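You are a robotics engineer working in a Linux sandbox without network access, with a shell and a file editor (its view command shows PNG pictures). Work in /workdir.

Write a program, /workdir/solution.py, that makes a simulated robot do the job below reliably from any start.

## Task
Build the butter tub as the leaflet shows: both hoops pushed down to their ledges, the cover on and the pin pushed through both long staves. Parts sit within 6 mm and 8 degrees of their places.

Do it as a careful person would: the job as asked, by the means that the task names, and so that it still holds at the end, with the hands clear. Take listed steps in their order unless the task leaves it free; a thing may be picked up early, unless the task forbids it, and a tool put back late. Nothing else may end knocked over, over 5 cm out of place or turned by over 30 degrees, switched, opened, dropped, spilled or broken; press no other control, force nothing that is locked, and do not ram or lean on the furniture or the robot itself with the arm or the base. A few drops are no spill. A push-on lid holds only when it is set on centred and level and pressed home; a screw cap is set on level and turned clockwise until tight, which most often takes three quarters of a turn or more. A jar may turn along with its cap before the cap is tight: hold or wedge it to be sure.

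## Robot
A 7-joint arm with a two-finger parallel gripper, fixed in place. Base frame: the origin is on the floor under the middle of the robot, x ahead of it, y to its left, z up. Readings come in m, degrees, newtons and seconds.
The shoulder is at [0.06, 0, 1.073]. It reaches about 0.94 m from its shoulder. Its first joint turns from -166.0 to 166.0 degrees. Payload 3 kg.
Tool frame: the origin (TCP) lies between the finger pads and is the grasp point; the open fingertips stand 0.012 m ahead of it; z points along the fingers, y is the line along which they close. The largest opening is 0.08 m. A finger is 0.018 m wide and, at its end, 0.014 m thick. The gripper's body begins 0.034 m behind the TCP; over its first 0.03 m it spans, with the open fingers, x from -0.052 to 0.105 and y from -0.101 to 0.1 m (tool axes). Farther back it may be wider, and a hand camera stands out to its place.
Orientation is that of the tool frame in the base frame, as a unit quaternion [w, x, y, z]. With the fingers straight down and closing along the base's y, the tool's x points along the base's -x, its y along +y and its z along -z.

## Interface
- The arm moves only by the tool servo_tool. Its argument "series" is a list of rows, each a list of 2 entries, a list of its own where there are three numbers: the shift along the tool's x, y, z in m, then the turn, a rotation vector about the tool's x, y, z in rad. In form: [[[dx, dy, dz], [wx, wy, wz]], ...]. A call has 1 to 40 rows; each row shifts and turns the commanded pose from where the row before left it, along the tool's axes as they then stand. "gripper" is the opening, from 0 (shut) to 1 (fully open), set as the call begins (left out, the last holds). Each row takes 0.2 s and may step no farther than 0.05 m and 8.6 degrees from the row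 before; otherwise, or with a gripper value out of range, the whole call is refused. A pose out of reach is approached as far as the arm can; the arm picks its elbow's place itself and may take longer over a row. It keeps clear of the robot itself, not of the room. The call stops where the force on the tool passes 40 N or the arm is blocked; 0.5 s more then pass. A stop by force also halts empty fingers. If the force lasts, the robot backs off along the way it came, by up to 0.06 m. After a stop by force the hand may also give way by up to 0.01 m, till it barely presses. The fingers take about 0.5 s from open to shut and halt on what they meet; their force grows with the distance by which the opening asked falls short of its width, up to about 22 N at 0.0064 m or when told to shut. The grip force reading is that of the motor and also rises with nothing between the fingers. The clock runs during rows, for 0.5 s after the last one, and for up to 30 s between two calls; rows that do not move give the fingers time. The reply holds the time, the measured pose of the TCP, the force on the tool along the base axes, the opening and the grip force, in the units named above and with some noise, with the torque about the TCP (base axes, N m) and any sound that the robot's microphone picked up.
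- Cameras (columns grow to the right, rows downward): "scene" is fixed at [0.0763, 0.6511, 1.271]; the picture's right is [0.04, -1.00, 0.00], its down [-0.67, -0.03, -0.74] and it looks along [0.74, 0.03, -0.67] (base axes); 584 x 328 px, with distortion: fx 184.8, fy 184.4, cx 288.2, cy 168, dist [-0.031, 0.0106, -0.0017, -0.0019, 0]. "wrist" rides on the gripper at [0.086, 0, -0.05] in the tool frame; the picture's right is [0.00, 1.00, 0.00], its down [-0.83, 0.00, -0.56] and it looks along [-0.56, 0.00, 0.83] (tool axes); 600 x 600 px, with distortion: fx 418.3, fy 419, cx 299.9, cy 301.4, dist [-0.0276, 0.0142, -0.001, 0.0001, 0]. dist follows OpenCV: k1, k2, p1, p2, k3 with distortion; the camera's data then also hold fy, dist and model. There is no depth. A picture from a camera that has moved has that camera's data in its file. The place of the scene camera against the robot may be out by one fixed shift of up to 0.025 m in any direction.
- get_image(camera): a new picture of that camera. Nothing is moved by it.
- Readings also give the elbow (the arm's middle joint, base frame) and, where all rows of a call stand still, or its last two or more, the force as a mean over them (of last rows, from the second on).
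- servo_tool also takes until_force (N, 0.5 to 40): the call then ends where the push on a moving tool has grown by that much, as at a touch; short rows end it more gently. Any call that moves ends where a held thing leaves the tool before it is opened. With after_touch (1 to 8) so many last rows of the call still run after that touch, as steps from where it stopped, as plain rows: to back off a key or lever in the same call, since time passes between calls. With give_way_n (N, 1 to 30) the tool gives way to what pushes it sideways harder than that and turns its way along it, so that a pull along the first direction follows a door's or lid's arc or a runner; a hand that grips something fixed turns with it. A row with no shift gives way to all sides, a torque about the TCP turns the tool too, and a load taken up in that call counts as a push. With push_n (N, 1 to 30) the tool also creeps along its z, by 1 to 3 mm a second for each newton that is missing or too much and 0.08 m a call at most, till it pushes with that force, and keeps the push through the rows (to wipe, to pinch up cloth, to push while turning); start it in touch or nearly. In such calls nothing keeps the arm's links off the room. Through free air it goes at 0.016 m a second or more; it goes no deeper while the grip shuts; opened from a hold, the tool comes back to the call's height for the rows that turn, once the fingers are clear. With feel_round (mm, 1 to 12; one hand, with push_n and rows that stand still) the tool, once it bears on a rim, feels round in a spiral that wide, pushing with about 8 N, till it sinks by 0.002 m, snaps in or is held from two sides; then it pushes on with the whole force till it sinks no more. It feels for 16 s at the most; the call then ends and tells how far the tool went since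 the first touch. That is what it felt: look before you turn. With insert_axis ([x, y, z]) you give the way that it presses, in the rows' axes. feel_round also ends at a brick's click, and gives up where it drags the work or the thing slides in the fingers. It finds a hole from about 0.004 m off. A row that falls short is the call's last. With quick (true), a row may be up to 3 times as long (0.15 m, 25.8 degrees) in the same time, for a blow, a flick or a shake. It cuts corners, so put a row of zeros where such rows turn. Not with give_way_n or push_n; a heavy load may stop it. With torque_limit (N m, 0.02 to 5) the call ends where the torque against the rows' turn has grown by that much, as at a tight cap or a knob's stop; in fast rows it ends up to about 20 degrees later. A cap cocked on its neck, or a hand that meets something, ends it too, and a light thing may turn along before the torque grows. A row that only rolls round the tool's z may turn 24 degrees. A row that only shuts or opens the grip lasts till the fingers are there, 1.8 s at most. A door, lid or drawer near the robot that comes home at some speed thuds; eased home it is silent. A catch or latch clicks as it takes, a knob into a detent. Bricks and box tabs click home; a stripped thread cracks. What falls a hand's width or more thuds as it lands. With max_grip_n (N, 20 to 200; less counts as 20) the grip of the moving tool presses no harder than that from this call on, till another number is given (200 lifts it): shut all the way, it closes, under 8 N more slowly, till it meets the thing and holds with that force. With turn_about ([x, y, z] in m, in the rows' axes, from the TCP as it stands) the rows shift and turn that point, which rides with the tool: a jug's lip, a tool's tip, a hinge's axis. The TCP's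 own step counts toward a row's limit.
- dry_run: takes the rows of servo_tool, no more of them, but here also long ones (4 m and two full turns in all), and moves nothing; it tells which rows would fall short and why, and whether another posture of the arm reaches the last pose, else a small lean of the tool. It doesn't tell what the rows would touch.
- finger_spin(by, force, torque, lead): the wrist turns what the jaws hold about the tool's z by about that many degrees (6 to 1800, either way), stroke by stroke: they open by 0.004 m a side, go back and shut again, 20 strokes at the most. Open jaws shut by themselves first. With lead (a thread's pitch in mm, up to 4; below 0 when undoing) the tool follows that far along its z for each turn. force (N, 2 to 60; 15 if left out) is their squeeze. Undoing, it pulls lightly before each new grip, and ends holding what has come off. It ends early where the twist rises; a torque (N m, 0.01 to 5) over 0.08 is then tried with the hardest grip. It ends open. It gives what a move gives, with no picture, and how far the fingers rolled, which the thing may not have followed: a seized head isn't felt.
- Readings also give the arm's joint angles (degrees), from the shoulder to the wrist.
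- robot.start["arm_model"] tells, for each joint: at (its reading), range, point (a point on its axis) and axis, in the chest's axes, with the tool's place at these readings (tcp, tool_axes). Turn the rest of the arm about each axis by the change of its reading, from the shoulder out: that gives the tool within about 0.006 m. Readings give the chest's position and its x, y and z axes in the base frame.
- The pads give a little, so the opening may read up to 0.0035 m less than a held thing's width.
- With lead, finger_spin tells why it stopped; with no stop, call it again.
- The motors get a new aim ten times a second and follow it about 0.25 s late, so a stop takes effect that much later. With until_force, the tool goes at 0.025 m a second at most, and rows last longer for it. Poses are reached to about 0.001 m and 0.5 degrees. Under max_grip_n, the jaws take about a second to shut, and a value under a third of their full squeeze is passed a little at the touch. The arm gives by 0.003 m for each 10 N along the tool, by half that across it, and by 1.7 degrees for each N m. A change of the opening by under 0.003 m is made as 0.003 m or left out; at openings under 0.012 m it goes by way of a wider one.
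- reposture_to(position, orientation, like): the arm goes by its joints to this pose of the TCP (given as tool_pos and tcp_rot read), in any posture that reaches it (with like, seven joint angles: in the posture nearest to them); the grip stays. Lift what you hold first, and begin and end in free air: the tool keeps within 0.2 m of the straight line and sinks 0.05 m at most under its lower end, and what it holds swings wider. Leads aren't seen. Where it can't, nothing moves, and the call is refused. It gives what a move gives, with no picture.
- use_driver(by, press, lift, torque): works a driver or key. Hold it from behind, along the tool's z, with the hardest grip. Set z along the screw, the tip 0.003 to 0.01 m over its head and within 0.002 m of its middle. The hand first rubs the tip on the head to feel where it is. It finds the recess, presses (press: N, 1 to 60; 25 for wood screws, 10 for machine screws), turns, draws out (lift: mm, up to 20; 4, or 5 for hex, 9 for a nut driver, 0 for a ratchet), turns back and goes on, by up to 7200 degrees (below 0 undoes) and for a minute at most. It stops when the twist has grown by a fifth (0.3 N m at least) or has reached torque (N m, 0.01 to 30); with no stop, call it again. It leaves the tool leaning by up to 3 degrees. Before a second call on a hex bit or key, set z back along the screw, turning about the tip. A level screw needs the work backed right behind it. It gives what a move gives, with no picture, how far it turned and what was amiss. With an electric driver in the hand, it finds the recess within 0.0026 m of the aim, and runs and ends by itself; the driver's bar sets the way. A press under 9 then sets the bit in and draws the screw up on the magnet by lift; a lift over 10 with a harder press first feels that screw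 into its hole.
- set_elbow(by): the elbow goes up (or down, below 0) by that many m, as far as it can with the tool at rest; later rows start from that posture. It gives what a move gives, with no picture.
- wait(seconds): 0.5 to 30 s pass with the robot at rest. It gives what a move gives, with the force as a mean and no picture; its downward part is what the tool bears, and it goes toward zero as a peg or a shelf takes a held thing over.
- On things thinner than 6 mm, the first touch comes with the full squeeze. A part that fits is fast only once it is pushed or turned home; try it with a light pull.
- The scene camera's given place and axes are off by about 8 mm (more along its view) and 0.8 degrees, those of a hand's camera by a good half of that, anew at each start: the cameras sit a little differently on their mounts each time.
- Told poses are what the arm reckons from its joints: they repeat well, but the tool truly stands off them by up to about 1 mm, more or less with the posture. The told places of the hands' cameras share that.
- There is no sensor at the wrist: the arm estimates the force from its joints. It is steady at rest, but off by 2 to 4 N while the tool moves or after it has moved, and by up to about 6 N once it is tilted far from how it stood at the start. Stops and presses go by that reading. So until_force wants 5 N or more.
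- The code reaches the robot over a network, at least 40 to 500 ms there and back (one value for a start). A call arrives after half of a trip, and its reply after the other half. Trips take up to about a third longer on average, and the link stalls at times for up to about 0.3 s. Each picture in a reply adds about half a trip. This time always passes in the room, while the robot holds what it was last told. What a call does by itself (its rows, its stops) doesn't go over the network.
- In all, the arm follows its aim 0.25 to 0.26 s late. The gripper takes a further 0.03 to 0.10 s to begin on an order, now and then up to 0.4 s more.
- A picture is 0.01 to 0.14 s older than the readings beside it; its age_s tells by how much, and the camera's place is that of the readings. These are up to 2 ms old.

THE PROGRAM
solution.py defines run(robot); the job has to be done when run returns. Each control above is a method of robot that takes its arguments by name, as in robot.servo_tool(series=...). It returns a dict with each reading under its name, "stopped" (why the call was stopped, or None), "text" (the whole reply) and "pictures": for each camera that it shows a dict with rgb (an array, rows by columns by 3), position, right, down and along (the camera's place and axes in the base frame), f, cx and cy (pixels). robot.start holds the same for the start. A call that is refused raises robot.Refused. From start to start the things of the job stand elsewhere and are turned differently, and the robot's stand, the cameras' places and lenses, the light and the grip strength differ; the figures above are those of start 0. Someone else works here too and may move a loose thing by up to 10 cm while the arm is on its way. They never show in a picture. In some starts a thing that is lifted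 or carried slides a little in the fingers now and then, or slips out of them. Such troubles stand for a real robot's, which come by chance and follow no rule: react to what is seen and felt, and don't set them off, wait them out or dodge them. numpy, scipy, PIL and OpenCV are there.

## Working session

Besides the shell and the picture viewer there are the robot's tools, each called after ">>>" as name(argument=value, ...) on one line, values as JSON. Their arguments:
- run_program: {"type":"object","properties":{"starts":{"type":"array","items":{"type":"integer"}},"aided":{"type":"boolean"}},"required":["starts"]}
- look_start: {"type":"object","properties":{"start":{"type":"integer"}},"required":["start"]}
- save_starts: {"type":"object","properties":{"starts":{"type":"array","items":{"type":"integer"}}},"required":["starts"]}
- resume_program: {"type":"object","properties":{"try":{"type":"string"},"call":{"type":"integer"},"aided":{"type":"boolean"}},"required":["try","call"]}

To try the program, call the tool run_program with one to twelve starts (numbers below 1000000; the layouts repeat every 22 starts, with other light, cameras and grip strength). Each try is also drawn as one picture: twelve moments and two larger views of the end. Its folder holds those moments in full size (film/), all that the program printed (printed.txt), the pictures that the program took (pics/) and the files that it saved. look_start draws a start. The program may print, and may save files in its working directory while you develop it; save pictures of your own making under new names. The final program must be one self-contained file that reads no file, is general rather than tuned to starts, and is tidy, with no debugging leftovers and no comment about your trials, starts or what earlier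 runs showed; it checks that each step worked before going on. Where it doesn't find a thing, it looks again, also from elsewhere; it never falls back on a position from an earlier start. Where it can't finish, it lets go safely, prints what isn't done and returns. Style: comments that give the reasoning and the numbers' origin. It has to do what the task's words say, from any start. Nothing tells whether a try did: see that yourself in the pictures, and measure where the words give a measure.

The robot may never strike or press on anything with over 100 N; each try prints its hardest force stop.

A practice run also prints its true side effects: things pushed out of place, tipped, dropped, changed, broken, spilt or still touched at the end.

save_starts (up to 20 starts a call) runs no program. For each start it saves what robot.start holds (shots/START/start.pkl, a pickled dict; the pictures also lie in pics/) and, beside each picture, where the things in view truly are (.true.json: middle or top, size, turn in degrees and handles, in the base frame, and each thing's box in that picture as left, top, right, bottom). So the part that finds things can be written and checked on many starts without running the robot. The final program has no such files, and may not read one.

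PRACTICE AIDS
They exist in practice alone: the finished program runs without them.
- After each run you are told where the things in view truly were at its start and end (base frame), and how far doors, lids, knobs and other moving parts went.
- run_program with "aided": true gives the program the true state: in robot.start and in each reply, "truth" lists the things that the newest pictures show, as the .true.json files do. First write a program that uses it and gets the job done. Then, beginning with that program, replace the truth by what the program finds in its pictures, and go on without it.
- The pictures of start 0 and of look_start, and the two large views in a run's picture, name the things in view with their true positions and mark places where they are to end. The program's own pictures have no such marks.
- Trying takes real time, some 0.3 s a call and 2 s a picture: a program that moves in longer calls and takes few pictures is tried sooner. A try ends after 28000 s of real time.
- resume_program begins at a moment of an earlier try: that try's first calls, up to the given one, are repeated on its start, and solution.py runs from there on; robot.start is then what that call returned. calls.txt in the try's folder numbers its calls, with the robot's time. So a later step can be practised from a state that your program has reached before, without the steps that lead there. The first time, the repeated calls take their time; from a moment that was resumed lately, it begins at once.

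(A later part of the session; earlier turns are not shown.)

```bash
cd /workdir/dev; cat src/70_scene.py src/90_job.py
```

```text
# ------------------------------------------------------------------ what stands where

KIT = {LONG: 2, SHORT: 8, LIGHT_HOOP: 1, DARK_HOOP: 1, COVER: 1, PIN: 1}
STAVES = (LONG, SHORT)


def below(z):
    return np.array([box((-2000, 2000), (-2000, 2000), (z / MM - 300, z / MM))])


def out_from_shoulder(points):
    return norm((points - SHOULDER)[..., :2], axis=-1)


class Scene:
    """The parts as last seen, and the ways to look at them."""

    def __init__(self, arm):
        self.arm = arm
        self.tub = self.board = self.leaflet = None
        self.loose = []             # parts that lie about
        self.built = {}             # parts in their places, by the place's name
        self.strays = np.zeros((0, 2, 3))       # edges of whatever else stands up from the table
        self.views = []             # pictures taken since the hand last touched anything
        # Till the table is known, the hand keeps above the height at which it started.
        self.unknown = below(min(arm.T[2, 3] - 0.04, SHOULDER[2] - 0.06))

    @property
    def floor(self):
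        return self.tub.T[2, 3] - BOARD_THICKNESS

    @property
    def clutter(self):
        return np.concatenate([NO_BOXES] + [post(line, self.floor) for line in self.strays])

    def parts(self, *without):
        fixtures = [p for p in (self.tub, self.board, self.leaflet) if p]
        return [p for p in fixtures + self.loose + list(self.built.values()) if p not in without]

    def obstacles(self, *without):
        table = below(self.floor) if self.board else NO_BOXES
        return np.concatenate([ROBOT_BULK, table, self.unknown, self.clutter, boxes_of(self.parts(*without))])

    def missing(self, shape):
        return KIT[shape] - sum(p.shape is shape for p in self.parts())

    def on_board(self, *point):
        return apply(self.board.T, point)

    def look(self, eye, target, rolls=None):
        view = look(self.arm, eye, target, self.obstacles(), rolls)
        if view:
            self.views.append(view)
        return view

    def find_tub(self):
        """Sweep the hand camera round from on high till it shows the tub's bottom."""
        tub = spot_tub(self.arm.picture())
        self.arm.servo(shifted(self.arm.T, max(0.03, SHOULDER[2] + 0.02 - self.arm.T[2, 3]) * UP))
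        for reach, azimuth in [(r, a * DEG) for r in (0.55, 0.35, 0.75) for a in (20, 60, 100, -20, -60, -100)]:
            if tub.score > 0.55:
                break
            way = level_dir(azimuth)
            view = self.look(SHOULDER + 0.75 * reach * way + 0.16 * UP, SHOULDER + reach * way - 0.35 * UP)
            tub = spot_tub(view) if view else tub
        if tub.score <= 0.55:
            raise Trouble("the tub's bottom is not to be seen")
        self.tub = tub

    def find_board(self):
        """See the tub from several sides, which also shows how the camera sits on its mount; then find the board."""
        tub, mount = self.tub, self.arm.mount
        # The leaflet on its stand is the tallest thing near the work, at 0.26 m.
        self.unknown = below(tub.T[2, 3] + 0.265)
        inward = heading(SHOULDER - tub.middle)
        sightings = []
        for side, lean, roll in ((0, 0.17, 0), (75, 0.15, 70), (-75, 0.15, -70), (0, 0.01, 130), (0, 0.06, -130)):
            eye = tub.middle + lean * level_dir(inward + side * DEG) + 0.35 * UP
            view = self.look(eye, tub.middle, (roll + np.array([0, -25, 25, -50, 50])) * DEG)
            own = view and spot_tub(view)
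            if own and own.score > 0.5 and norm(own.middle - tub.middle) < 0.15:
                own.T = nearest_turn(own.T, (sightings[0][2] if sightings else own).T, 36 * DEG)
                sightings.append((0, view, own))
        if len(sightings) < 3:
            raise Trouble("the tub's bottom is not to be seen from enough sides")
        tub.T = sightings[0][2].T
        calibrate(mount, [tub], sightings)
        self.views = [view for _, view, _ in sightings]
        self.board = find_board(tub, self.views)
        if not self.board:
            raise Trouble("the board is not to be seen")
        tub.T = nearest_turn(tub.T, self.board.T, 36 * DEG)

    def recalibrate(self, views):
        """Many views of the racks and the tub fix the camera's mount to a few tenths of a millimetre."""
        for reaches in ((10, 7, 4, 2), (5, 3, 2)):
            parts = [self.tub, self.board]
            sightings = [(k, view, rate(fit(Part(p.shape, p.T), [view], reaches=reaches, stiffness=LEVEL / 4), [view]))
                         for k, p in enumerate(parts) for view in views]
            calibrate(self.arm.mount, parts, [s for s in sightings if s[2].score > 0.3])

    def scan(self, stations):
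        for eye, target in stations:
            self.look(self.on_board(*eye), self.on_board(*target))

    def survey(self):
        """Look over the whole board and find the kit's parts and all that stands about."""
        self.find_tub()
        self.find_board()
        self.scan(RIGHT_STATIONS)
        self.recalibrate(self.views)
        self.leaflet = find_leaflet(space_lines(self.views, self.floor, self.floor + 0.3)[0], self.board)
        if self.leaflet:
            self.unknown = below(self.floor + 0.2)      # a long stave may stand anywhere
        self.scan(STAVE_STATIONS)
        self.recalibrate(self.views)
        self.search(self.views)
        self.unknown = NO_BOXES

    def search(self, views):
        """Find the missing parts in these views; what else stands up in them is kept as clutter."""
        lines, votes = space_lines(views, self.floor - 4 * MM, self.floor + 0.3)
        near = (np.abs(apply(inv(self.board.T), lines.mean(1))[:, :2] - (-0.05, 0)) < (0.7, 0.35)).all(1)
        lines, votes = lines[near], votes[near]
        for shape in (LIGHT_HOOP, DARK_HOOP, COVER):
            if self.missing(shape):
                for x in (0.3, -0.3):
                    part = find_flat(shape, views, self.parts(), self.on_board(x, 0, 0), 0.38, self.floor)
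                    if part:
                        self.loose.append(part)
                        break
        wanted = self.missing(LONG) + self.missing(SHORT)
        if wanted > 0:
            x, y = np.meshgrid(np.arange(-0.66, 0.36, 0.003), np.arange(-0.26, 0.26, 0.003))
            grid = np.float32(apply(self.board.T, np.dstack([x, y, 0 * x])))
            self.loose += find_staves(lines, views, self.parts(), self.floor, grid, wanted)
        if self.missing(PIN):
            self.loose += filter(None, [find_pin(lines, views, self.parts(), self.floor)])
        odd = (votes >= 3) & (lines[..., 2].max(1) > self.floor + 0.025) & unexplained(lines, self.parts(), 6 * MM)
        unseen = sum(view.shows(self.strays.mean(1)) for view in views) < 4
        self.strays = np.concatenate([lines[odd], self.strays[unseen & unexplained(self.strays, self.parts(), 6 * MM)]])

    def review(self, views):
        """Bring the known parts up to date with these views, forget those that have gone, and seek the missing."""
        self.refit_tub(showing(views, self.tub.middle, 5))
        for part in self.loose + list(self.built.values()):
            near = showing(views, part.middle, 6)
            if len(near) > 2 and not self.update(part, near, 0.36) and not self.is_bound(part):
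                self.forget(part)
        if len(views) > 2 and any(self.missing(shape) for shape in KIT):
            self.search(views)
        self.sort_out()

    def is_bound(self, part):
        """Staves within a hoop cannot go anywhere, however little is seen of them."""
        return part.shape in STAVES and LIGHT_HOOP in self.built and part in self.built.values()

    def sort_out(self):
        """Parts that are in their places count as built, and all others as loose."""
        bound = {name: part for name, part in self.built.items() if self.is_bound(part)}
        others = [part for part in self.loose + list(self.built.values()) if part not in bound.values()]
        self.loose, self.built = [], bound
        for part in others:
            name = place_of(self, part)
            if name is None or name in self.built:
                self.loose.append(part)
            else:
                self.built[name] = part

    def forget(self, part):
        self.loose = [p for p in self.loose if p is not part]
        self.built = {name: p for name, p in self.built.items() if p is not part}

    def rise(self):
        """Go up out of the work, and keep above it: a long stave may stand anywhere now."""
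        self.views = []
        if self.arm.T[2, 3] < self.floor + 0.2:
            self.arm.feel(shifted(self.arm.T, (self.floor + 0.22 - self.arm.T[2, 3]) * UP), force=12, step=0.02)
        self.unknown = below(self.floor + 0.2)

    def look_round(self, point, wide=0.13):
        """Look at a place from all sides, from above anything that may stand there now."""
        self.rise()
        middle = np.r_[point[:2], self.floor + 0.02]
        start = heading(self.arm.T[:3, 3] - middle)
        for k in range(7):
            way = level_dir(start + k * 2 * np.pi / 7)
            self.look(middle + wide * way + 0.31 * UP, middle + 0.25 * wide * way)
        self.review(self.views)
        self.unknown = NO_BOXES

    def look_everywhere(self):
        self.rise()
        self.scan(RIGHT_STATIONS + STAVE_STATIONS)
        self.review(self.views)
        self.unknown = NO_BOXES

    def inspect(self, part, count=2, distance=0.22):
        """Take close pictures of a part from sides that show much of it and lie well apart."""
        ways = np.array([np.cos(e) * level_dir(a) + np.sin(e) * UP
                         for e in (48 * DEG, 68 * DEG) for a in np.arange(10) * 36 * DEG])
        eyes = part.middle + distance * ways
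        points, cover = apply(part.T, part.shape.points[::4]), boxes_of(self.parts(part, self.board, self.tub))
        merit = np.array([1 - hidden(eye, points, cover).mean() for eye in eyes])
        merit += 0.4 * np.abs(ways @ part.T[:3, 0]) * (part.shape in STAVES) - 8 * np.maximum(0, out_from_shoulder(eyes) - 0.7)
        views = []
        for _ in range(count + 3):
            spread = np.min([angle_between(ways, v.eye - part.middle) for v in views] + [np.full(len(ways), 45 * DEG)], 0)
            k = np.argmax(merit + 1.5 * spread - 0.4 * norm(eyes - self.arm.T[:3, 3], axis=1))
            merit[k] = -np.inf
            views += filter(None, [self.look(eyes[k], part.middle)])
            if len(views) == count:
                break
        return views

    def refit(self, part, views, reaches=(5, 3, 2, 2), stiffness=LOOSE):
        """A copy of the part fitted to the views, with the other parts in the way."""
        cover = near_boxes(part, views, solid(self.parts(part)))
        return rate(fit(Part(part.shape, part.T), views, cover, reaches, stiffness), views, cover)

    def stand_under(self, shape, T):
        """The height of what an upright stave stands on. Its steps look alike, so pictures alone may miss it by 3 mm."""
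        foot = T[:3, 3]
        if shape not in STAVES or T[2, 2] < np.cos(8 * DEG):
            return None
        in_tub = norm((foot - self.tub.T[:3, 3])[:2]) < 0.07
        height = self.floor + BOARD_THICKNESS * within(apply(inv(self.board.T), foot), BOARD_AREA) + GROOVE_FLOOR * in_tub
        return height if abs(foot[2] - height) < 7 * MM else None

    def update(self, part, views, least=0.42):
        """Fit a part anew from where it was; False if the views do not bear it out there or close by."""
        cover = near_boxes(part, views, solid(self.parts(part)))

        def attempt(T, reaches):
            stand = self.stand_under(part.shape, T)
            if stand is None:
                return rate(fit(Part(part.shape, T), views, cover, reaches), views, cover)
            return rate(fit(Part(part.shape, shifted(T, (stand - T[2, 3]) * UP)), views, cover, reaches, STANDING), views, cover)

        fits = [attempt(part.T, (3, 2, 2)), attempt(part.T, (10, 7, 4, 3, 2, 2))]
        if max(f.score for f in fits) < 0.66:
            steps = [d * MM * axis for axis in part.T[:3, :3].T for d in (-7, 7)]
            steps += [d * MM * part.T[:3, 0 if part.shape is COVER else 2] for d in (-28, -16, 16, 28)]
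            fits += [attempt(shifted(part.T, step), (8, 5, 3, 2, 2)) for step in steps]
        # Of two poses that fit about as well, the one nearer to the old pose is the likelier.
        best = max(fits, key=lambda f: f.gain - 0.02 * f.shown * min(norm(f.middle - part.middle) / (2 * MM), 2))
        if part.shape in STAVES and part in self.loose and len(views) > 1:
            turned = best_turn(best, views, cover)
            best = turned if turned.gain > 1.1 * best.gain else best
        if best.score > least:
            part.T, part.score = best.T, best.score
        # A part that the others hide cannot be said to have gone.
        return best.score > least or fits[0].shown < 60 * len(views)

    def refit_tub(self, views, cover=NO_BOXES):
        """The tub slides on the board when it is nudged, and what is built on it goes along. False if it has gone."""
        if not views:
            return True
        cover = np.concatenate([cover, near_boxes(self.tub, views, boxes_of(self.loose + list(self.built.values())))])
        tub = rate(fit(Part(BOTTOM, self.tub.T), views, cover, (6, 4, 3, 2, 2), SLIDING), views, cover)
        if tub.score > 0.45 and tub.shown > 400:
            for part in self.built.values():
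                part.T = tub.T @ inv(self.tub.T) @ part.T
            self.tub.T = tub.T
        self.tub.score = tub.score
        return tub.score > 0.25 or tub.shown < 400

    def check(self, part):
        """Look closely at a part, unless that has just been done; if it has gone, look for it."""
        close = [v for v in self.views if norm(v.eye - part.middle) < 0.28 and angle_between(v.T[:3, 2], part.middle - v.eye) < 15 * DEG]
        views = close if len(close) > 1 else self.inspect(part)
        if len(views) < 2 or not self.update(part, views):
            self.look_round(part.middle)
            raise Trouble(f"the {part.shape.name} was not where it had been seen")
        return views


def post(line, floor):
    """A box from the table up to a line in space."""
    way = (line[1] - line[0]) * [1, 1, 0]
    half = norm(way) / 2 / MM + 3
    return placed(pose(rot(2, heading(way)), (*line.mean(0)[:2], floor)),
                  np.array([box((-half, half), (-3, 3), (0, (line[:, 2].max() - floor) / MM + 2))]))


# Eye and target in the board's frame. These show the leaflet's stand and what lies right of the tub.
RIGHT_STATIONS = ([((x, -0.08, 0.39), (0.9 * x, 0.16, 0.03)) for x in (0.0, 0.15, 0.3, 0.45)]
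                  + [((x, -0.2, 0.36), (0.9 * x + 0.05, -0.1, 0)) for x in (0.55, 0.42)]
                  + [((x, -0.26, 0.37), (x + 0.03, -0.08, 0)) for x in (0.28, 0.12)])
# Slanting views from the front and along the racks, which show standing
# staves, and views from above. Neighbours are some 0.13 m apart, so that each place is in five or more of them.
STAVE_STATIONS = ([((x, -0.34, 0.31), (x - 0.02, -0.06, 0.02)) for x in (0.0, -0.14, -0.28, -0.42)]
                  + [((-0.58, -0.22, 0.33), (-0.42, -0.06, 0.02))]
                  + [((x, -0.1, 0.37), (x - 0.03, -0.04, 0)) for x in (-0.52, -0.39, -0.26, -0.13)]
                  + [((-0.06, 0.0, 0.3), (-0.28, 0.0, 0.02))]
                  + [((x, 0.06, 0.35), (x - 0.03, 0.05, 0)) for x in (-0.18, -0.31, -0.44)]
                  + [((-0.5, 0.0, 0.31), (-0.26, 0.0, 0.02))])
# ------------------------------------------------------------------ the job


class Job:
    def __init__(self, robot):
        self.arm = Arm(robot)
        self.scene = Scene(self.arm)
        self.hand = Hand(self.scene)

    def make(self, move, goals):
        """Make a planned move from what a close look shows. Gives the place that the part went to, if it was carried."""
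        scene, hand, part = self.scene, self.hand, move.part
        views = scene.check(part)
        if move.plan is None:
            hand.slide(move, views)
            scene.check(part)
            return None
        place = move.plan[1].place
        places = [goal for goal in goals if goal.name == place.name] or [place]
        move = carry(scene, part, places)
        if not move:
            raise Trouble(f"seen closely, the {part.shape.name} cannot be taken as planned")
        hand.take(part, move.plan[0], views)
        return hand.put(places)

    def recover(self):
        """After a trouble, what the hand holds is put somewhere safe."""
        scene, hand = self.scene, self.hand
        for choose in (stations, lying_places, None):
            try:
                if hand.part and choose:
                    places = choose(scene, hand.part)
                    for place in places:
                        place.cost += 10 * norm(place.T[:3, 3] - hand.part.middle)
                    hand.put(places)
                elif hand.part:
                    hand.put_anyhow()
            except Trouble as trouble:
                print(trouble)

    def seat_stave(self, stave):
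        """Look whether the stave stands in its place, and the others still do. Those that lean inward are set upright."""
        scene = self.scene
        views = scene.inspect(stave)
        scene.refit_tub(views)
        seen_there = [scene.update(part, views, 0.42 if part is stave else 0.3) for part in [stave, *scene.built.values()]]
        count = len(scene.built)
        scene.sort_out()
        if not all(seen_there) or len(scene.built) <= count:
            scene.look_round(scene.tub.middle)
        for k, other in scene.built.items():
            if other.T[2, 0] > 1.5 * DEG and other.score > 0.5:
                self.hand.straighten(other, groove_place(scene, k, 0.7))

    def next_stave(self):
        """One move toward the next stave of the leaflet: the two long ones, those at the back, those in front.

        Of the short ones, those beside a long one come first, while their other side is still free.
        """
        scene = self.scene
        empty = [k for k in (0, 5, 1, 4, 2, 3, 6, 9, 7, 8) if k not in scene.built]
        shape = SHORT if empty[0] % 5 else LONG
        goals = [place for k in (empty[:1] if shape is SHORT else empty) if (k % 5 == 0) == (shape is LONG)
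                 for place in groove_places(scene, k)]
        move = (not scene.built and clearing_move(scene)) or next_move(scene, shape, goals)
        if not move:
            scene.look_everywhere()
            raise Trouble(f"no {shape.name} can be taken")
        place = self.make(move, goals)
        if place and place.name is not None:
            self.seat_stave(move.part)

    def fit_part(self, shape):
        """One move toward putting a hoop, the cover or the pin on the tub."""
        scene = self.scene
        goals = final_places(scene, shape)
        move = next_move(scene, shape, goals)
        if not move:
            scene.look_everywhere()
            raise Trouble(f"the {shape.name} cannot be taken")
        if self.make(move, goals) in goals:
            scene.look_round(scene.tub.middle)
```

```bash
cd /workdir/dev; cat src/50_finding.py
```

```text
# ------------------------------------------------------------------ finding the parts


def level_grid(middle, half, cell, z):
    ticks = np.arange(-half, half, cell)
    x, y = np.meshgrid(ticks + middle[0], ticks + middle[1])
    return np.dstack([x, y, np.full_like(x, z)]).astype(np.float32)


def peaks(image, count, apart_cells=9):
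    """The highest local maxima as (row, column) pairs."""
    rows, columns = np.nonzero(image >= cv2.dilate(image, np.ones((apart_cells, apart_cells))))
    order = np.argsort(-image[rows, columns])[:count]
    return list(zip(rows[order], columns[order]))


def spot_tub(view):
    """The best match in one picture of the bottom's pale floor within its dark groove, at any distance."""
    ticks = np.arange(-18, 19) * 4.0
    r, a = np.hypot(ticks, ticks[:, None]), np.arctan2(ticks[:, None], ticks)
    sector = np.floor(a / (np.pi / 3)) % 6
    light = np.log(view.colour[..., 0] + 5)
    found = []
    for depth in 0.2 * 1.06 ** np.arange(23):
        ahead = view.eye + depth * view.T[:3, 2] / max(-view.T[2, 2], 0.5)
        grid = level_grid(ahead, 1.1 * depth, 4 * MM, view.eye[2] - depth)
        flat = view.sample(view.pixels(grid), light)
        steps = []
        for k in range(6):
            floor, groove = (sector == k) & (r < 50) & (r > 30), (sector == k) & (r > 57) & (r < 65)
            steps.append(cv2.filter2D(flat, -1, floor / floor.sum() - groove / groove.sum()))
        # The weakest sector is left out: a stave may hide it.
        contrast = np.sort(steps, 0)[1:4].mean(0) * view.shows(grid)
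        found += [(contrast[cell], grid[cell]) for cell in peaks(contrast, 2)]
    found.sort(key=lambda f: -f[0])
    floors = [rate(fit(Part(FLOOR, pose(rot(2, yaw), place - 26 * MM * UP)), [view], reaches=(10, 8, 5, 3, 2),
                       stiffness=LEVEL / 25), [view]) for _, place in found[:5] for yaw in (0, 12 * DEG, 24 * DEG)]
    best = max(floors, key=lambda floor: floor.gain)
    tub = fit(Part(BOTTOM, best.T), [view], reaches=(2, 2), stiffness=LEVEL / 25)
    tub.score = best.score
    return tub


def nearest_turn(T, like, period):
    """A symmetric part's pose, turned about its z by whole periods to lie nearest to another."""
    angle = heading(T[:3, :3].T @ like[:3, 0])
    return T @ pose(rot(2, np.round(angle / period) * period))


def lay(shape, top, views, middle, half, heights, yaws, count, without=NO_BOXES, cell=2.5 * MM):
    """Likely poses of a level part: its edges at the height top are correlated with the pictures' edges."""
    on_top = (np.abs(shape.points[:, 2] - top) < MM) & (np.abs(shape.along[:, 2]) < 0.1)
    found = []
    for z in heights:
        grid = level_grid(middle, half, cell, z + top)
        field = np.zeros((2,) + grid.shape[:2], np.float32)
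        looks = np.ones(grid.shape[:2], np.float32)
        for view in views:
            edges = view.broad_edges(without)
            for k in range(4):
                value, shown = view.evidence(grid, level_dir(k * np.pi / 4), edges)
                field[k % 2] += value if k < 2 else -value
            looks += shown
        field /= looks
        for yaw in yaws:
            xy = np.round(shape.points[on_top] @ rot(2, yaw).T / cell).astype(int)[:, :2]
            reach = np.abs(xy).max()
            angle = 2 * (heading(shape.along[on_top]) + yaw)
            match = 0
            for plane, wave in zip(field, (np.cos(angle), np.sin(angle))):
                kernel = np.zeros((2 * reach + 1,) * 2, np.float32)
                np.add.at(kernel, (xy[:, 1] + reach, xy[:, 0] + reach), wave)
                match = match + cv2.filter2D(plane, -1, kernel, borderType=cv2.BORDER_CONSTANT)
            found += [(match[c], pose(rot(2, yaw), grid[c] - top * UP)) for c in peaks(match, count)]
    found.sort(key=lambda f: -f[0])
    parts = []
    for _, T in found:
        near = [p for p in parts if apart(T, p.T)[0] < 0.04]
        if len(parts) < count and len(near) < 3 and all(np.any(np.greater(apart(T, p.T), (0.012, 20 * DEG))) for p in near):
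            parts.append(Part(shape, T))
    return parts


def showing(views, point, most=10):
    """The views that have the point in the picture, the nearest first."""
    return sorted((v for v in views if v.shows(point)), key=lambda v: norm(v.eye - point))[:most]


def space_lines(views, floor, ceiling):
    """Straight edges in space (n, 2, 3): segments paired across two views and borne out by the others."""
    f = np.linspace(0.08, 0.92, 7)[:, None]
    rays = [view.rays(view.segments) for view in views]
    planes = [unit(np.cross(r[:, 0], r[:, 1])) for r in rays]
    lines, merits = [np.zeros((0, 2, 3))], [np.zeros(0)]
    for a, view in enumerate(views):
        others = sorted((b for b, v in enumerate(views) if norm(v.eye - view.eye) > 0.03),
                        key=lambda b: norm(views[b].eye - view.eye))[:7]
        source, ends = [np.zeros(0, int)], [np.zeros((0, 2, 3))]
        for b in others[:5]:
            slant = rays[a] @ planes[b].T
            depth = planes[b] @ (views[b].eye - view.eye) / np.where(np.abs(slant) < 1e-9, 1e-9, slant)
            z = view.eye[2] + depth * rays[a][..., 2:]
            i, j = np.nonzero(((z > floor) & (z < ceiling) & (depth > 0.08)).all(1)
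                              & (np.abs(planes[a] @ planes[b].T) < np.cos(7 * DEG)))
            P = view.eye + depth[i, :, j, None] * rays[a][i]
            start, way = views[b].segments[j, 0], views[b].segments[j, 1] - views[b].segments[j, 0]
            s = dot(views[b].pixels(P) - start[:, None], way[:, None]) / dot(way, way)[:, None]
            shared = np.minimum(s[:, 1], 1) - np.maximum(s[:, 0], 0)
            keep = shared > 0.4 * np.maximum(1, s[:, 1] - s[:, 0])
            source.append(i[keep])
            ends.append(P[keep])
        source, ends = np.concatenate(source), np.concatenate(ends)
        way = ends[:, 1:] - ends[:, :1]
        points = ends[:, :1] + f * way
        found = np.zeros(len(ends))
        looks = np.zeros(len(ends))
        for b in others:
            value, shown = views[b].evidence(points, way)
            found += np.clip(value, 0, 1).mean(1) ** 2
            looks += shown.mean(1)
        # One of the views is the pair's own, so it proves nothing.
        merit = (found - 0.8) / np.maximum(looks - 1, min(2, len(views) - 2))
        order = np.argsort(-merit)
        best = order[np.unique(source[order], return_index=True)[1]]
        best = best[merit[best] > 0.3]
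        lines.append(ends[best])
        merits.append(merit[best])
    return merged(np.concatenate(lines), np.concatenate(merits))


def merged(lines, merits):
    """Drop lines that lie along a better one; gives the rest, and how many stand behind each."""
    length = norm(lines[:, 1] - lines[:, 0], axis=1)
    left, kept, votes = np.ones(len(lines), bool), [], []
    for k in np.argsort(-merits * np.sqrt(length)):
        if left[k]:
            offset = lines - lines[k].mean(0)
            s = offset @ unit(lines[k, 1] - lines[k, 0])
            same = left & ((dot(offset, offset) - s * s < (2.5 * MM) ** 2) & (np.abs(s) < length[k] / 2 + 0.012)).all(1)
            left &= ~same
            kept.append(k)
            votes.append(same.sum())
    return lines[kept], np.array(votes, int)


def rough_scores(shape, poses, fields):
    """A quick score for many poses: the mean evidence at a few of the edge points that face the cameras."""
    i = shape.sparse
    normals, offsets = shape.normals[i], dot(shape.normals[i], shape.points[i, None])
    out = []
    for T in np.array_split(poses.astype(np.float32), len(poses) // 1500 + 1):
        turn = np.swapaxes(T[:, :3, :3], 1, 2)
        points, along = np.float32(shape.points[i]) @ turn + T[:, None, :3, 3], np.float32(shape.along[i]) @ turn
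        found = total = 0
        for view, field in fields:
            eye = dot(turn, (view.eye - T[:, :3, 3])[:, None])
            facing = (eye @ normals[:, 0].T > offsets[:, 0]) | (eye @ normals[:, 1].T > offsets[:, 1])
            value, shown = view.evidence(points, along, field)
            found += np.minimum(value, 1) * facing
            total += facing * (0.25 + 0.75 * shown)
        # A guess that merely runs along one strong line must not pass for a part: its weakest region counts double.
        shares = found @ shape.regions / (total @ shape.regions + 1)
        out.append(0.6 * shares.mean(1) + 0.4 * shares.min(1))
    return np.concatenate(out)


def poses_along(shape, line, floor):
    """Poses that lay one of the shape's straight edges along a line in space, in all turns about it."""
    length = norm(line[1] - line[0])
    along = unit(line[1] - line[0])
    frame = pose(axes(along, UP if abs(along[2]) < 0.9 else (1, 0, 0)), line.mean(0))
    poses = [np.zeros((0, 4, 4))]
    for start, end, turns in shape.anchors:
        spare = norm(end - start) - length
        if -8 * MM < spare < max(1.2 * length, 0.015):
            rolls = frame @ pose(rot(2, np.arange(turns) * 2 * np.pi / turns))
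            for sign in (1, -1):
                for slide in (0,) if spare < 7 * MM else (-spare / 2, spare / 2):
                    own = pose(axes(sign * (end - start), (1, 0.01, 0)), (start + end) / 2 + slide * unit(end - start))
                    poses.append(rolls @ inv(own))
    poses = np.concatenate(poses)
    low = apply(poses, shape.points[shape.sparse])[..., 2].min(1) - floor
    return poses[(low > -7 * MM) & (low < 0.05)]


def climb(shape, poses, fields):
    """Improve rough poses by small steps along and about each of their own axes."""
    scores = rough_scores(shape, poses, fields)
    for size in (2.5, 2.5, 1.5, 1.5, 1):
        steps = np.concatenate([np.eye(6), -np.eye(6)]) * size * MM * [1, 1, 1, 18, 18, 50]
        moves = np.array([nudged(np.eye(4), shape.middle, step) for step in steps])
        trial = rough_scores(shape, (poses[:, None] @ moves).reshape(-1, 4, 4), fields).reshape(-1, 12)
        # Try all the helpful steps at once as well.
        helps = (trial[:, :6] > np.maximum(scores[:, None], trial[:, 6:])) * 1.0 - (trial[:, 6:] > np.maximum(scores[:, None], trial[:, :6]))
        R = from_rotvec(helps @ steps[:6, 3:])
        joint = poses @ pose(R, shape.middle - R @ shape.middle + helps @ steps[:6, :3])
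        options = np.concatenate([poses[:, None] @ moves, joint[:, None], poses[:, None]], 1)
        trial = np.c_[trial, rough_scores(shape, joint, fields), scores]
        poses, scores = options[np.arange(len(poses)), trial.argmax(1)], trial.max(1)
    return poses, scores


def upright_edges(fields, grid, count=25):
    """Places on a level grid above which the pictures show an upright edge.

    A standing stave is seen end on from above, so its sides seldom give long segments.
    """
    found = looks = 0
    for height in np.linspace(0.03, 0.12, 6):
        for view, field in fields.items():
            value, shown = view.evidence(grid + np.float32(height * UP), UP, field)
            found, looks = found + np.minimum(value, 1), looks + shown
    return [grid[cell] for cell in peaks(np.float32(found / (looks + 12)), count, 7)]


def poses_standing(shape, foot, heights):
    """Poses of a stave that stands with one of its sides at this place."""
    turns = pose(rot(2, np.arange(36) * 10 * DEG))
    return np.concatenate([pose(p=(*foot[:2], z)) @ turns @ pose(p=(-4 * MM, side * 0.019, 0))
                           for z in heights for side in (-1, 1)])


def rough_guesses(shape, seeds, fields):
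    """Parts with rough scores, from the best few poses of each seed (an array of poses)."""
    groups = {}
    for poses in filter(len, seeds):
        near = showing(fields, apply(poses, shape.middle[None])[:, 0].mean(0), 7)
        if len(near) > 1:
            scores = rough_scores(shape, poses, [(view, fields[view]) for view in near[:5]])
            groups.setdefault(frozenset(near), []).append(poses[np.argsort(-scores)[:4]])
    guesses = []
    for near, poses in groups.items():
        for T, score in zip(*climb(shape, np.concatenate(poses), [(view, fields[view]) for view in near])):
            guesses.append(Part(shape, T, score))
    return guesses


HALF_TURNS = (np.eye(3), rot(0, np.pi), rot(2, np.pi), rot(1, np.pi))


def turned_staves(shape, middle):
    """The four ways in which a stave may fill the same slab; middle is the pose of the slab's middle."""
    return [Part(shape, middle @ pose(R) @ pose(p=(-4.5 * MM, 0, -shape.height / 2))) for R in HALF_TURNS]


def slab(stave):
    return stave.T @ pose(p=(4.5 * MM, 0, stave.shape.height / 2))


def best_turn(stave, views, cover):
    """Fit all four ways of lying. The best one comes back, with its lead over the next as a share."""
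    rivals = [rate(fit(p, views, cover, (4, 3, 2, 2)), views, cover) for p in turned_staves(stave.shape, slab(stave))]
    rivals.sort(key=lambda p: -p.gain)
    rivals[0].lead = (rivals[0].gain - rivals[1].gain) / max(rivals[0].gain, 100)
    return rivals[0]


def clash(part, others, depth=2.5 * MM):
    """Whether the part would reach into one of the others."""
    fixed = solid(others)
    return len(fixed) > 0 and gaps(placed(part.T, part.shape.core), fixed).min() < -depth


def find_board(tub, views):
    """The board lies under the tub, square with one of the floor's ten flats, unless the tub was moved."""
    turns = np.arange(10) * 36 * DEG
    for guess in (lambda: [Part(BOARD, tub.T @ pose(rot(2, turn))) for turn in turns],
                  lambda: lay(BOARD, RACK_HEIGHT * MM, views, tub.middle, 0.5, [tub.T[2, 3]], np.arange(180) * 2 * DEG, 12)):
        boards = [rate(fit(board, views, reaches=(5, 4, 3, 2, 2), stiffness=LEVEL), views) for board in guess()]
        board = max(boards, key=lambda b: b.gain)
        if board.score > 0.35:
            return board
    return None


def unexplained(lines, parts, within=3 * MM):
    """Which lines do not run along or within one of the parts."""
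    if not len(lines) or not parts:
        return np.ones(len(lines), bool)
    points = lines[:, :1] + np.linspace(0.1, 0.9, 5)[:, None] * (lines[:, 1:] - lines[:, :1])
    return (point_gaps(points.reshape(-1, 3), boxes_of(parts)).min(1).reshape(-1, 5) > within).mean(1) > 0.3


def find_staves(lines, views, known, floor, grid, wanted):
    """Up to so many staves that the known parts leave unexplained; those found first may hide the later ones."""
    staves = []
    lines = lines[(norm(lines[:, 1] - lines[:, 0], axis=1) > 0.022) & (lines[..., 2].max(1) > floor + 3 * MM)]
    tried = []
    for attempt in range(4):
        lines = lines[unexplained(lines, known + staves, 2.5 * MM)]
        taken = grown(boxes_of(small(known + staves)), 1.5 * MM)
        fields = {view: view.broad_edges(taken) for view in views}
        feet = upright_edges(fields, grid) if attempt else []
        guesses = []
        for shape in (SHORT, LONG):
            seeds = [poses_along(shape, line, floor) for line in lines]
            seeds += [poses_standing(shape, foot, (floor, floor + BOARD_THICKNESS)) for foot in feet]
            guesses += rough_guesses(shape, seeds, fields)
        count, misses = len(staves), 0
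        for guess in sorted(guesses, key=lambda g: -g.score):
            if guess.score < 0.15 or misses >= (25 if attempt else 3) or len(staves) >= wanted:
                break
            if clash(guess, known + staves) or any(same_slab(guess, p, 6 * MM, 15 * DEG) for p in tried):
                continue
            start, stave = Part(guess.shape, guess.T), settle(guess, views, known + staves)
            if stave:
                staves.append(stave)
            else:
                misses += 1
                tried += [start] * (attempt > 0)
        if len(staves) >= wanted or (attempt and len(staves) == count):
            break
    return staves


def plain_face(stave, views, cover):
    """How much edge, and what hue, the views show on the stave's broad faces, away from its own edges."""
    y, z = np.meshgrid((-9, -3, 3, 9), [h for h in np.r_[14:46:6, 63:90:6, 106:146:6] if h * MM < stave.shape.height - 0.01])
    busy, colours = [], []
    for view in views:
        facing = unit(apply(inv(stave.T), view.eye) - stave.shape.middle)[0]
        if abs(facing) > 0.55:
            x = (facing > 0) * np.where(z < 53, 14, np.where(z < 96, 11, 8))
            points = apply(stave.T, np.c_[x.ravel(), y.ravel(), z.ravel()] * MM)
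            u = view.pixels(points[view.shows(points) & ~hidden(view.eye, points, cover)])
            busy.append(view.lookup(view.gradient[0], u) > 3.5 * view.grain)
            colours.append(view.lookup(view.colour, u))
    if sum(map(len, busy)) < 20:
        return 0.0, np.ones(3)
    return np.concatenate(busy).mean(), np.median(np.concatenate(colours), 0)


def find_leaflet(lines, board):
    """The leaflet's stand as a part with one box: its page is the sloping plane that holds the most line length."""
    floor = board.T[2, 3] - BOARD_THICKNESS
    lines = lines[(apply(inv(board.T), lines.mean(1))[:, 1] > 0.12) & (lines[..., 2].mean(1) > floor + 0.015)]
    length = norm(lines[:, 1] - lines[:, 0], axis=1)
    best, most = None, 0.5
    for yaw in np.arange(-40, 41, 1.0) * DEG:
        for slope in np.arange(14, 47, 2.0) * DEG:
            R = board.T[:3, :3] @ rot(2, yaw) @ rot(0, -slope)
            depth = lines @ R[:, 1]
            on = np.abs(depth[:, 0] - depth[:, 1]) < 4 * MM
            near = np.abs(depth[on, 0] - depth[on, :1]) < 3 * MM
            if on.any() and (near @ length[on]).max() > most:
                most = (near @ length[on]).max()
                best = R, lines[on][near[(near @ length[on]).argmax()]].reshape(-1, 3) @ R
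    if best is None:
        return None
    R, on = best
    # An A3 page, 420 by 297 mm: what has not been seen of its width may lie on either side.
    left, right = on[:, 0].min() / MM, on[:, 0].max() / MM
    depth = np.median(on[:, 1])
    foot = (floor - R[2, 1] * depth) / R[2, 2] / MM
    page = box((min(left, right - 420) - 8, max(right, left + 420) + 8), (depth / MM - 5, depth / MM + 150), (foot - 20, foot + 310))
    return Part(Shape("leaflet", [outline(rectangle((0, 10), (0, 10)), 0)], [page], [page]), pose(R))


def settle(guess, views, others):
    """The stave that a guess comes to, of whichever kind and way of lying fits best; None if the fit is poor."""
    near = showing(views, guess.middle, 7)
    if len(near) < 2:
        return None
    cover = near_boxes(guess, near, solid(others))
    if rate(fit(guess, near, cover, (4, 3, 2)), near, cover).score < 0.35:
        return None
    stave = best_turn(guess, near, cover)
    # The other kind shares one end with it.
    kind = LONG if stave.shape is SHORT else SHORT
    for end in (0, stave.shape.height - kind.height):
        other = rate(fit(Part(kind, stave.T @ pose(p=(0, 0, end))), near, cover, (3, 2)), near, cover)
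        if other.gain > 0.6 * stave.gain:
            stave = max(stave, best_turn(other, near, cover), key=lambda p: p.gain)
    stave.face = plain_face(stave, near, cover)
    return stave if stave.score > 0.48 and stave.lead > 0.1 and stave.face[0] < 0.25 and not clash(stave, others, 1.5 * MM) else None


def same_slab(a, b, distance, angle):
    A, B = slab(a), slab(b)
    return (a.shape is b.shape and norm(A[:3, 3] - B[:3, 3]) < distance
            and np.abs(dot(A[:3, :3].T, B[:3, :3].T)).min() > np.cos(angle))


def solid(parts):
    """The boxes within the parts: what lies behind them is hidden for certain."""
    return np.concatenate([NO_BOXES] + [placed(p.T, p.shape.core) for p in parts])


def small(parts):
    """The parts whose images may be blanked out in a search: all but the board and the leaflet, which lie behind others."""
    return [p for p in parts if p.shape.size < 0.15]


def best_of(guesses, views, others, reaches=(7, 5, 3, 2, 2)):
    """Fit the guesses; the best one that is well borne out and takes no other part's room, or None."""
    found = []
    for guess in guesses:
        near = showing(views, guess.middle, 6)
        if len(near) > 1 and not clash(guess, others, 6 * MM):
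            cover = near_boxes(guess, near, solid(others))
            if rate(fit(guess, near, cover, reaches), near, cover).score > 0.4 and not clash(guess, others):
                found.append(guess)
    return max(found, key=lambda p: p.score, default=None)


def find_flat(shape, views, others, middle, half, floor):
    """A hoop or the cover, lying on the table, on the board, or across the board's edge."""
    yaws = np.arange(18) * 10 * DEG if shape is COVER else [0]
    taken = grown(boxes_of(small(others)), 1.5 * MM)
    guesses = lay(shape, 17 * MM, views, middle, half, floor + np.array([1, 10, 18]) * MM, yaws, 9, taken)
    found = best_of([Part(shape, guess.T) for guess in guesses], views, others)
    # Across the board's edge, or tipped onto its rim, the part leans by up to 12 degrees. One rim may
    # also be taken for the other, so the likeliest places are tried at more heights and leans.
    tips = [nudged(np.eye(4), shape.middle, np.r_[0, 0, 0, 9 * DEG * level_dir(k * np.pi / 3)]) for k in range(6)]
    for guess in ([found] if found else []) + guesses[:4]:
        if found and found.score > 0.6:
            break
        level = pose(axes(UP, guess.T[:3, 0]), np.r_[guess.middle[:2], floor + BOARD_THICKNESS])
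        trials = [shifted(level, z * MM * UP) for z in (-10, -4, 0, 6)] + [shifted(level, -2 * MM * UP) @ tip for tip in tips]
        found = max(filter(None, [found, best_of([Part(shape, T) for T in trials], views, others)]),
                    key=lambda p: p.score, default=None)
    return found


def find_pin(lines, views, others, floor):
    """The pin: a rod beside one of the unexplained lines, slid along it to where its outline and head fit."""
    lines = lines[(norm(lines[:, 1] - lines[:, 0], axis=1) > 0.03) & unexplained(lines, others, MM)]
    fields = {view: view.broad_edges(solid(small(others))) for view in views}
    guesses = []
    for line in lines[lines[..., 2].min(1) < floor + 0.06]:
        near = showing(views, line.mean(0), 5)
        along = unit(line[1] - line[0])
        if len(near) < 2 or abs(along[2]) > 0.8:
            continue
        side = unit(np.cross(along, UP))
        tips = line.mean(0) + np.array([-5, 0, 5])[:, None, None] * MM * side - np.arange(10, 150, 3)[:, None] * MM * along
        poses = np.concatenate([pose(axes(along, side), tips.reshape(-1, 3)),
                                pose(axes(-along, side), 2 * line.mean(0) - tips.reshape(-1, 3))])
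        found = total = 0
        for view in near:
            # The outline of a rod lies beside its axis as the eye sees it.
            across = unit(np.cross(along, view.eye - line.mean(0)))
            spine = apply(poses, np.outer([8, 30, 55, 80, 105, 135, 150, 158, 166, 0, 171], UP) * MM)
            widths = np.array([5] * 6 + [9.9] * 3 + [0, 0])[:, None] * MM
            for sign in (-1, 1):
                value, shown = view.evidence(spine + sign * widths * across, np.where(widths > 0, along, across), fields[view])
                found, total = found + np.minimum(value, 1).sum(1), total + (0.25 + 0.75 * shown).sum(1)
        guesses.append(Part(PIN, poses[(found / total).argmax()], (found / total).max()))
    guesses.sort(key=lambda g: -g.score)
    return best_of([g for g in guesses if not clash(g, others, 4 * MM)][:12], views, others, (4, 3, 2, 2))
```

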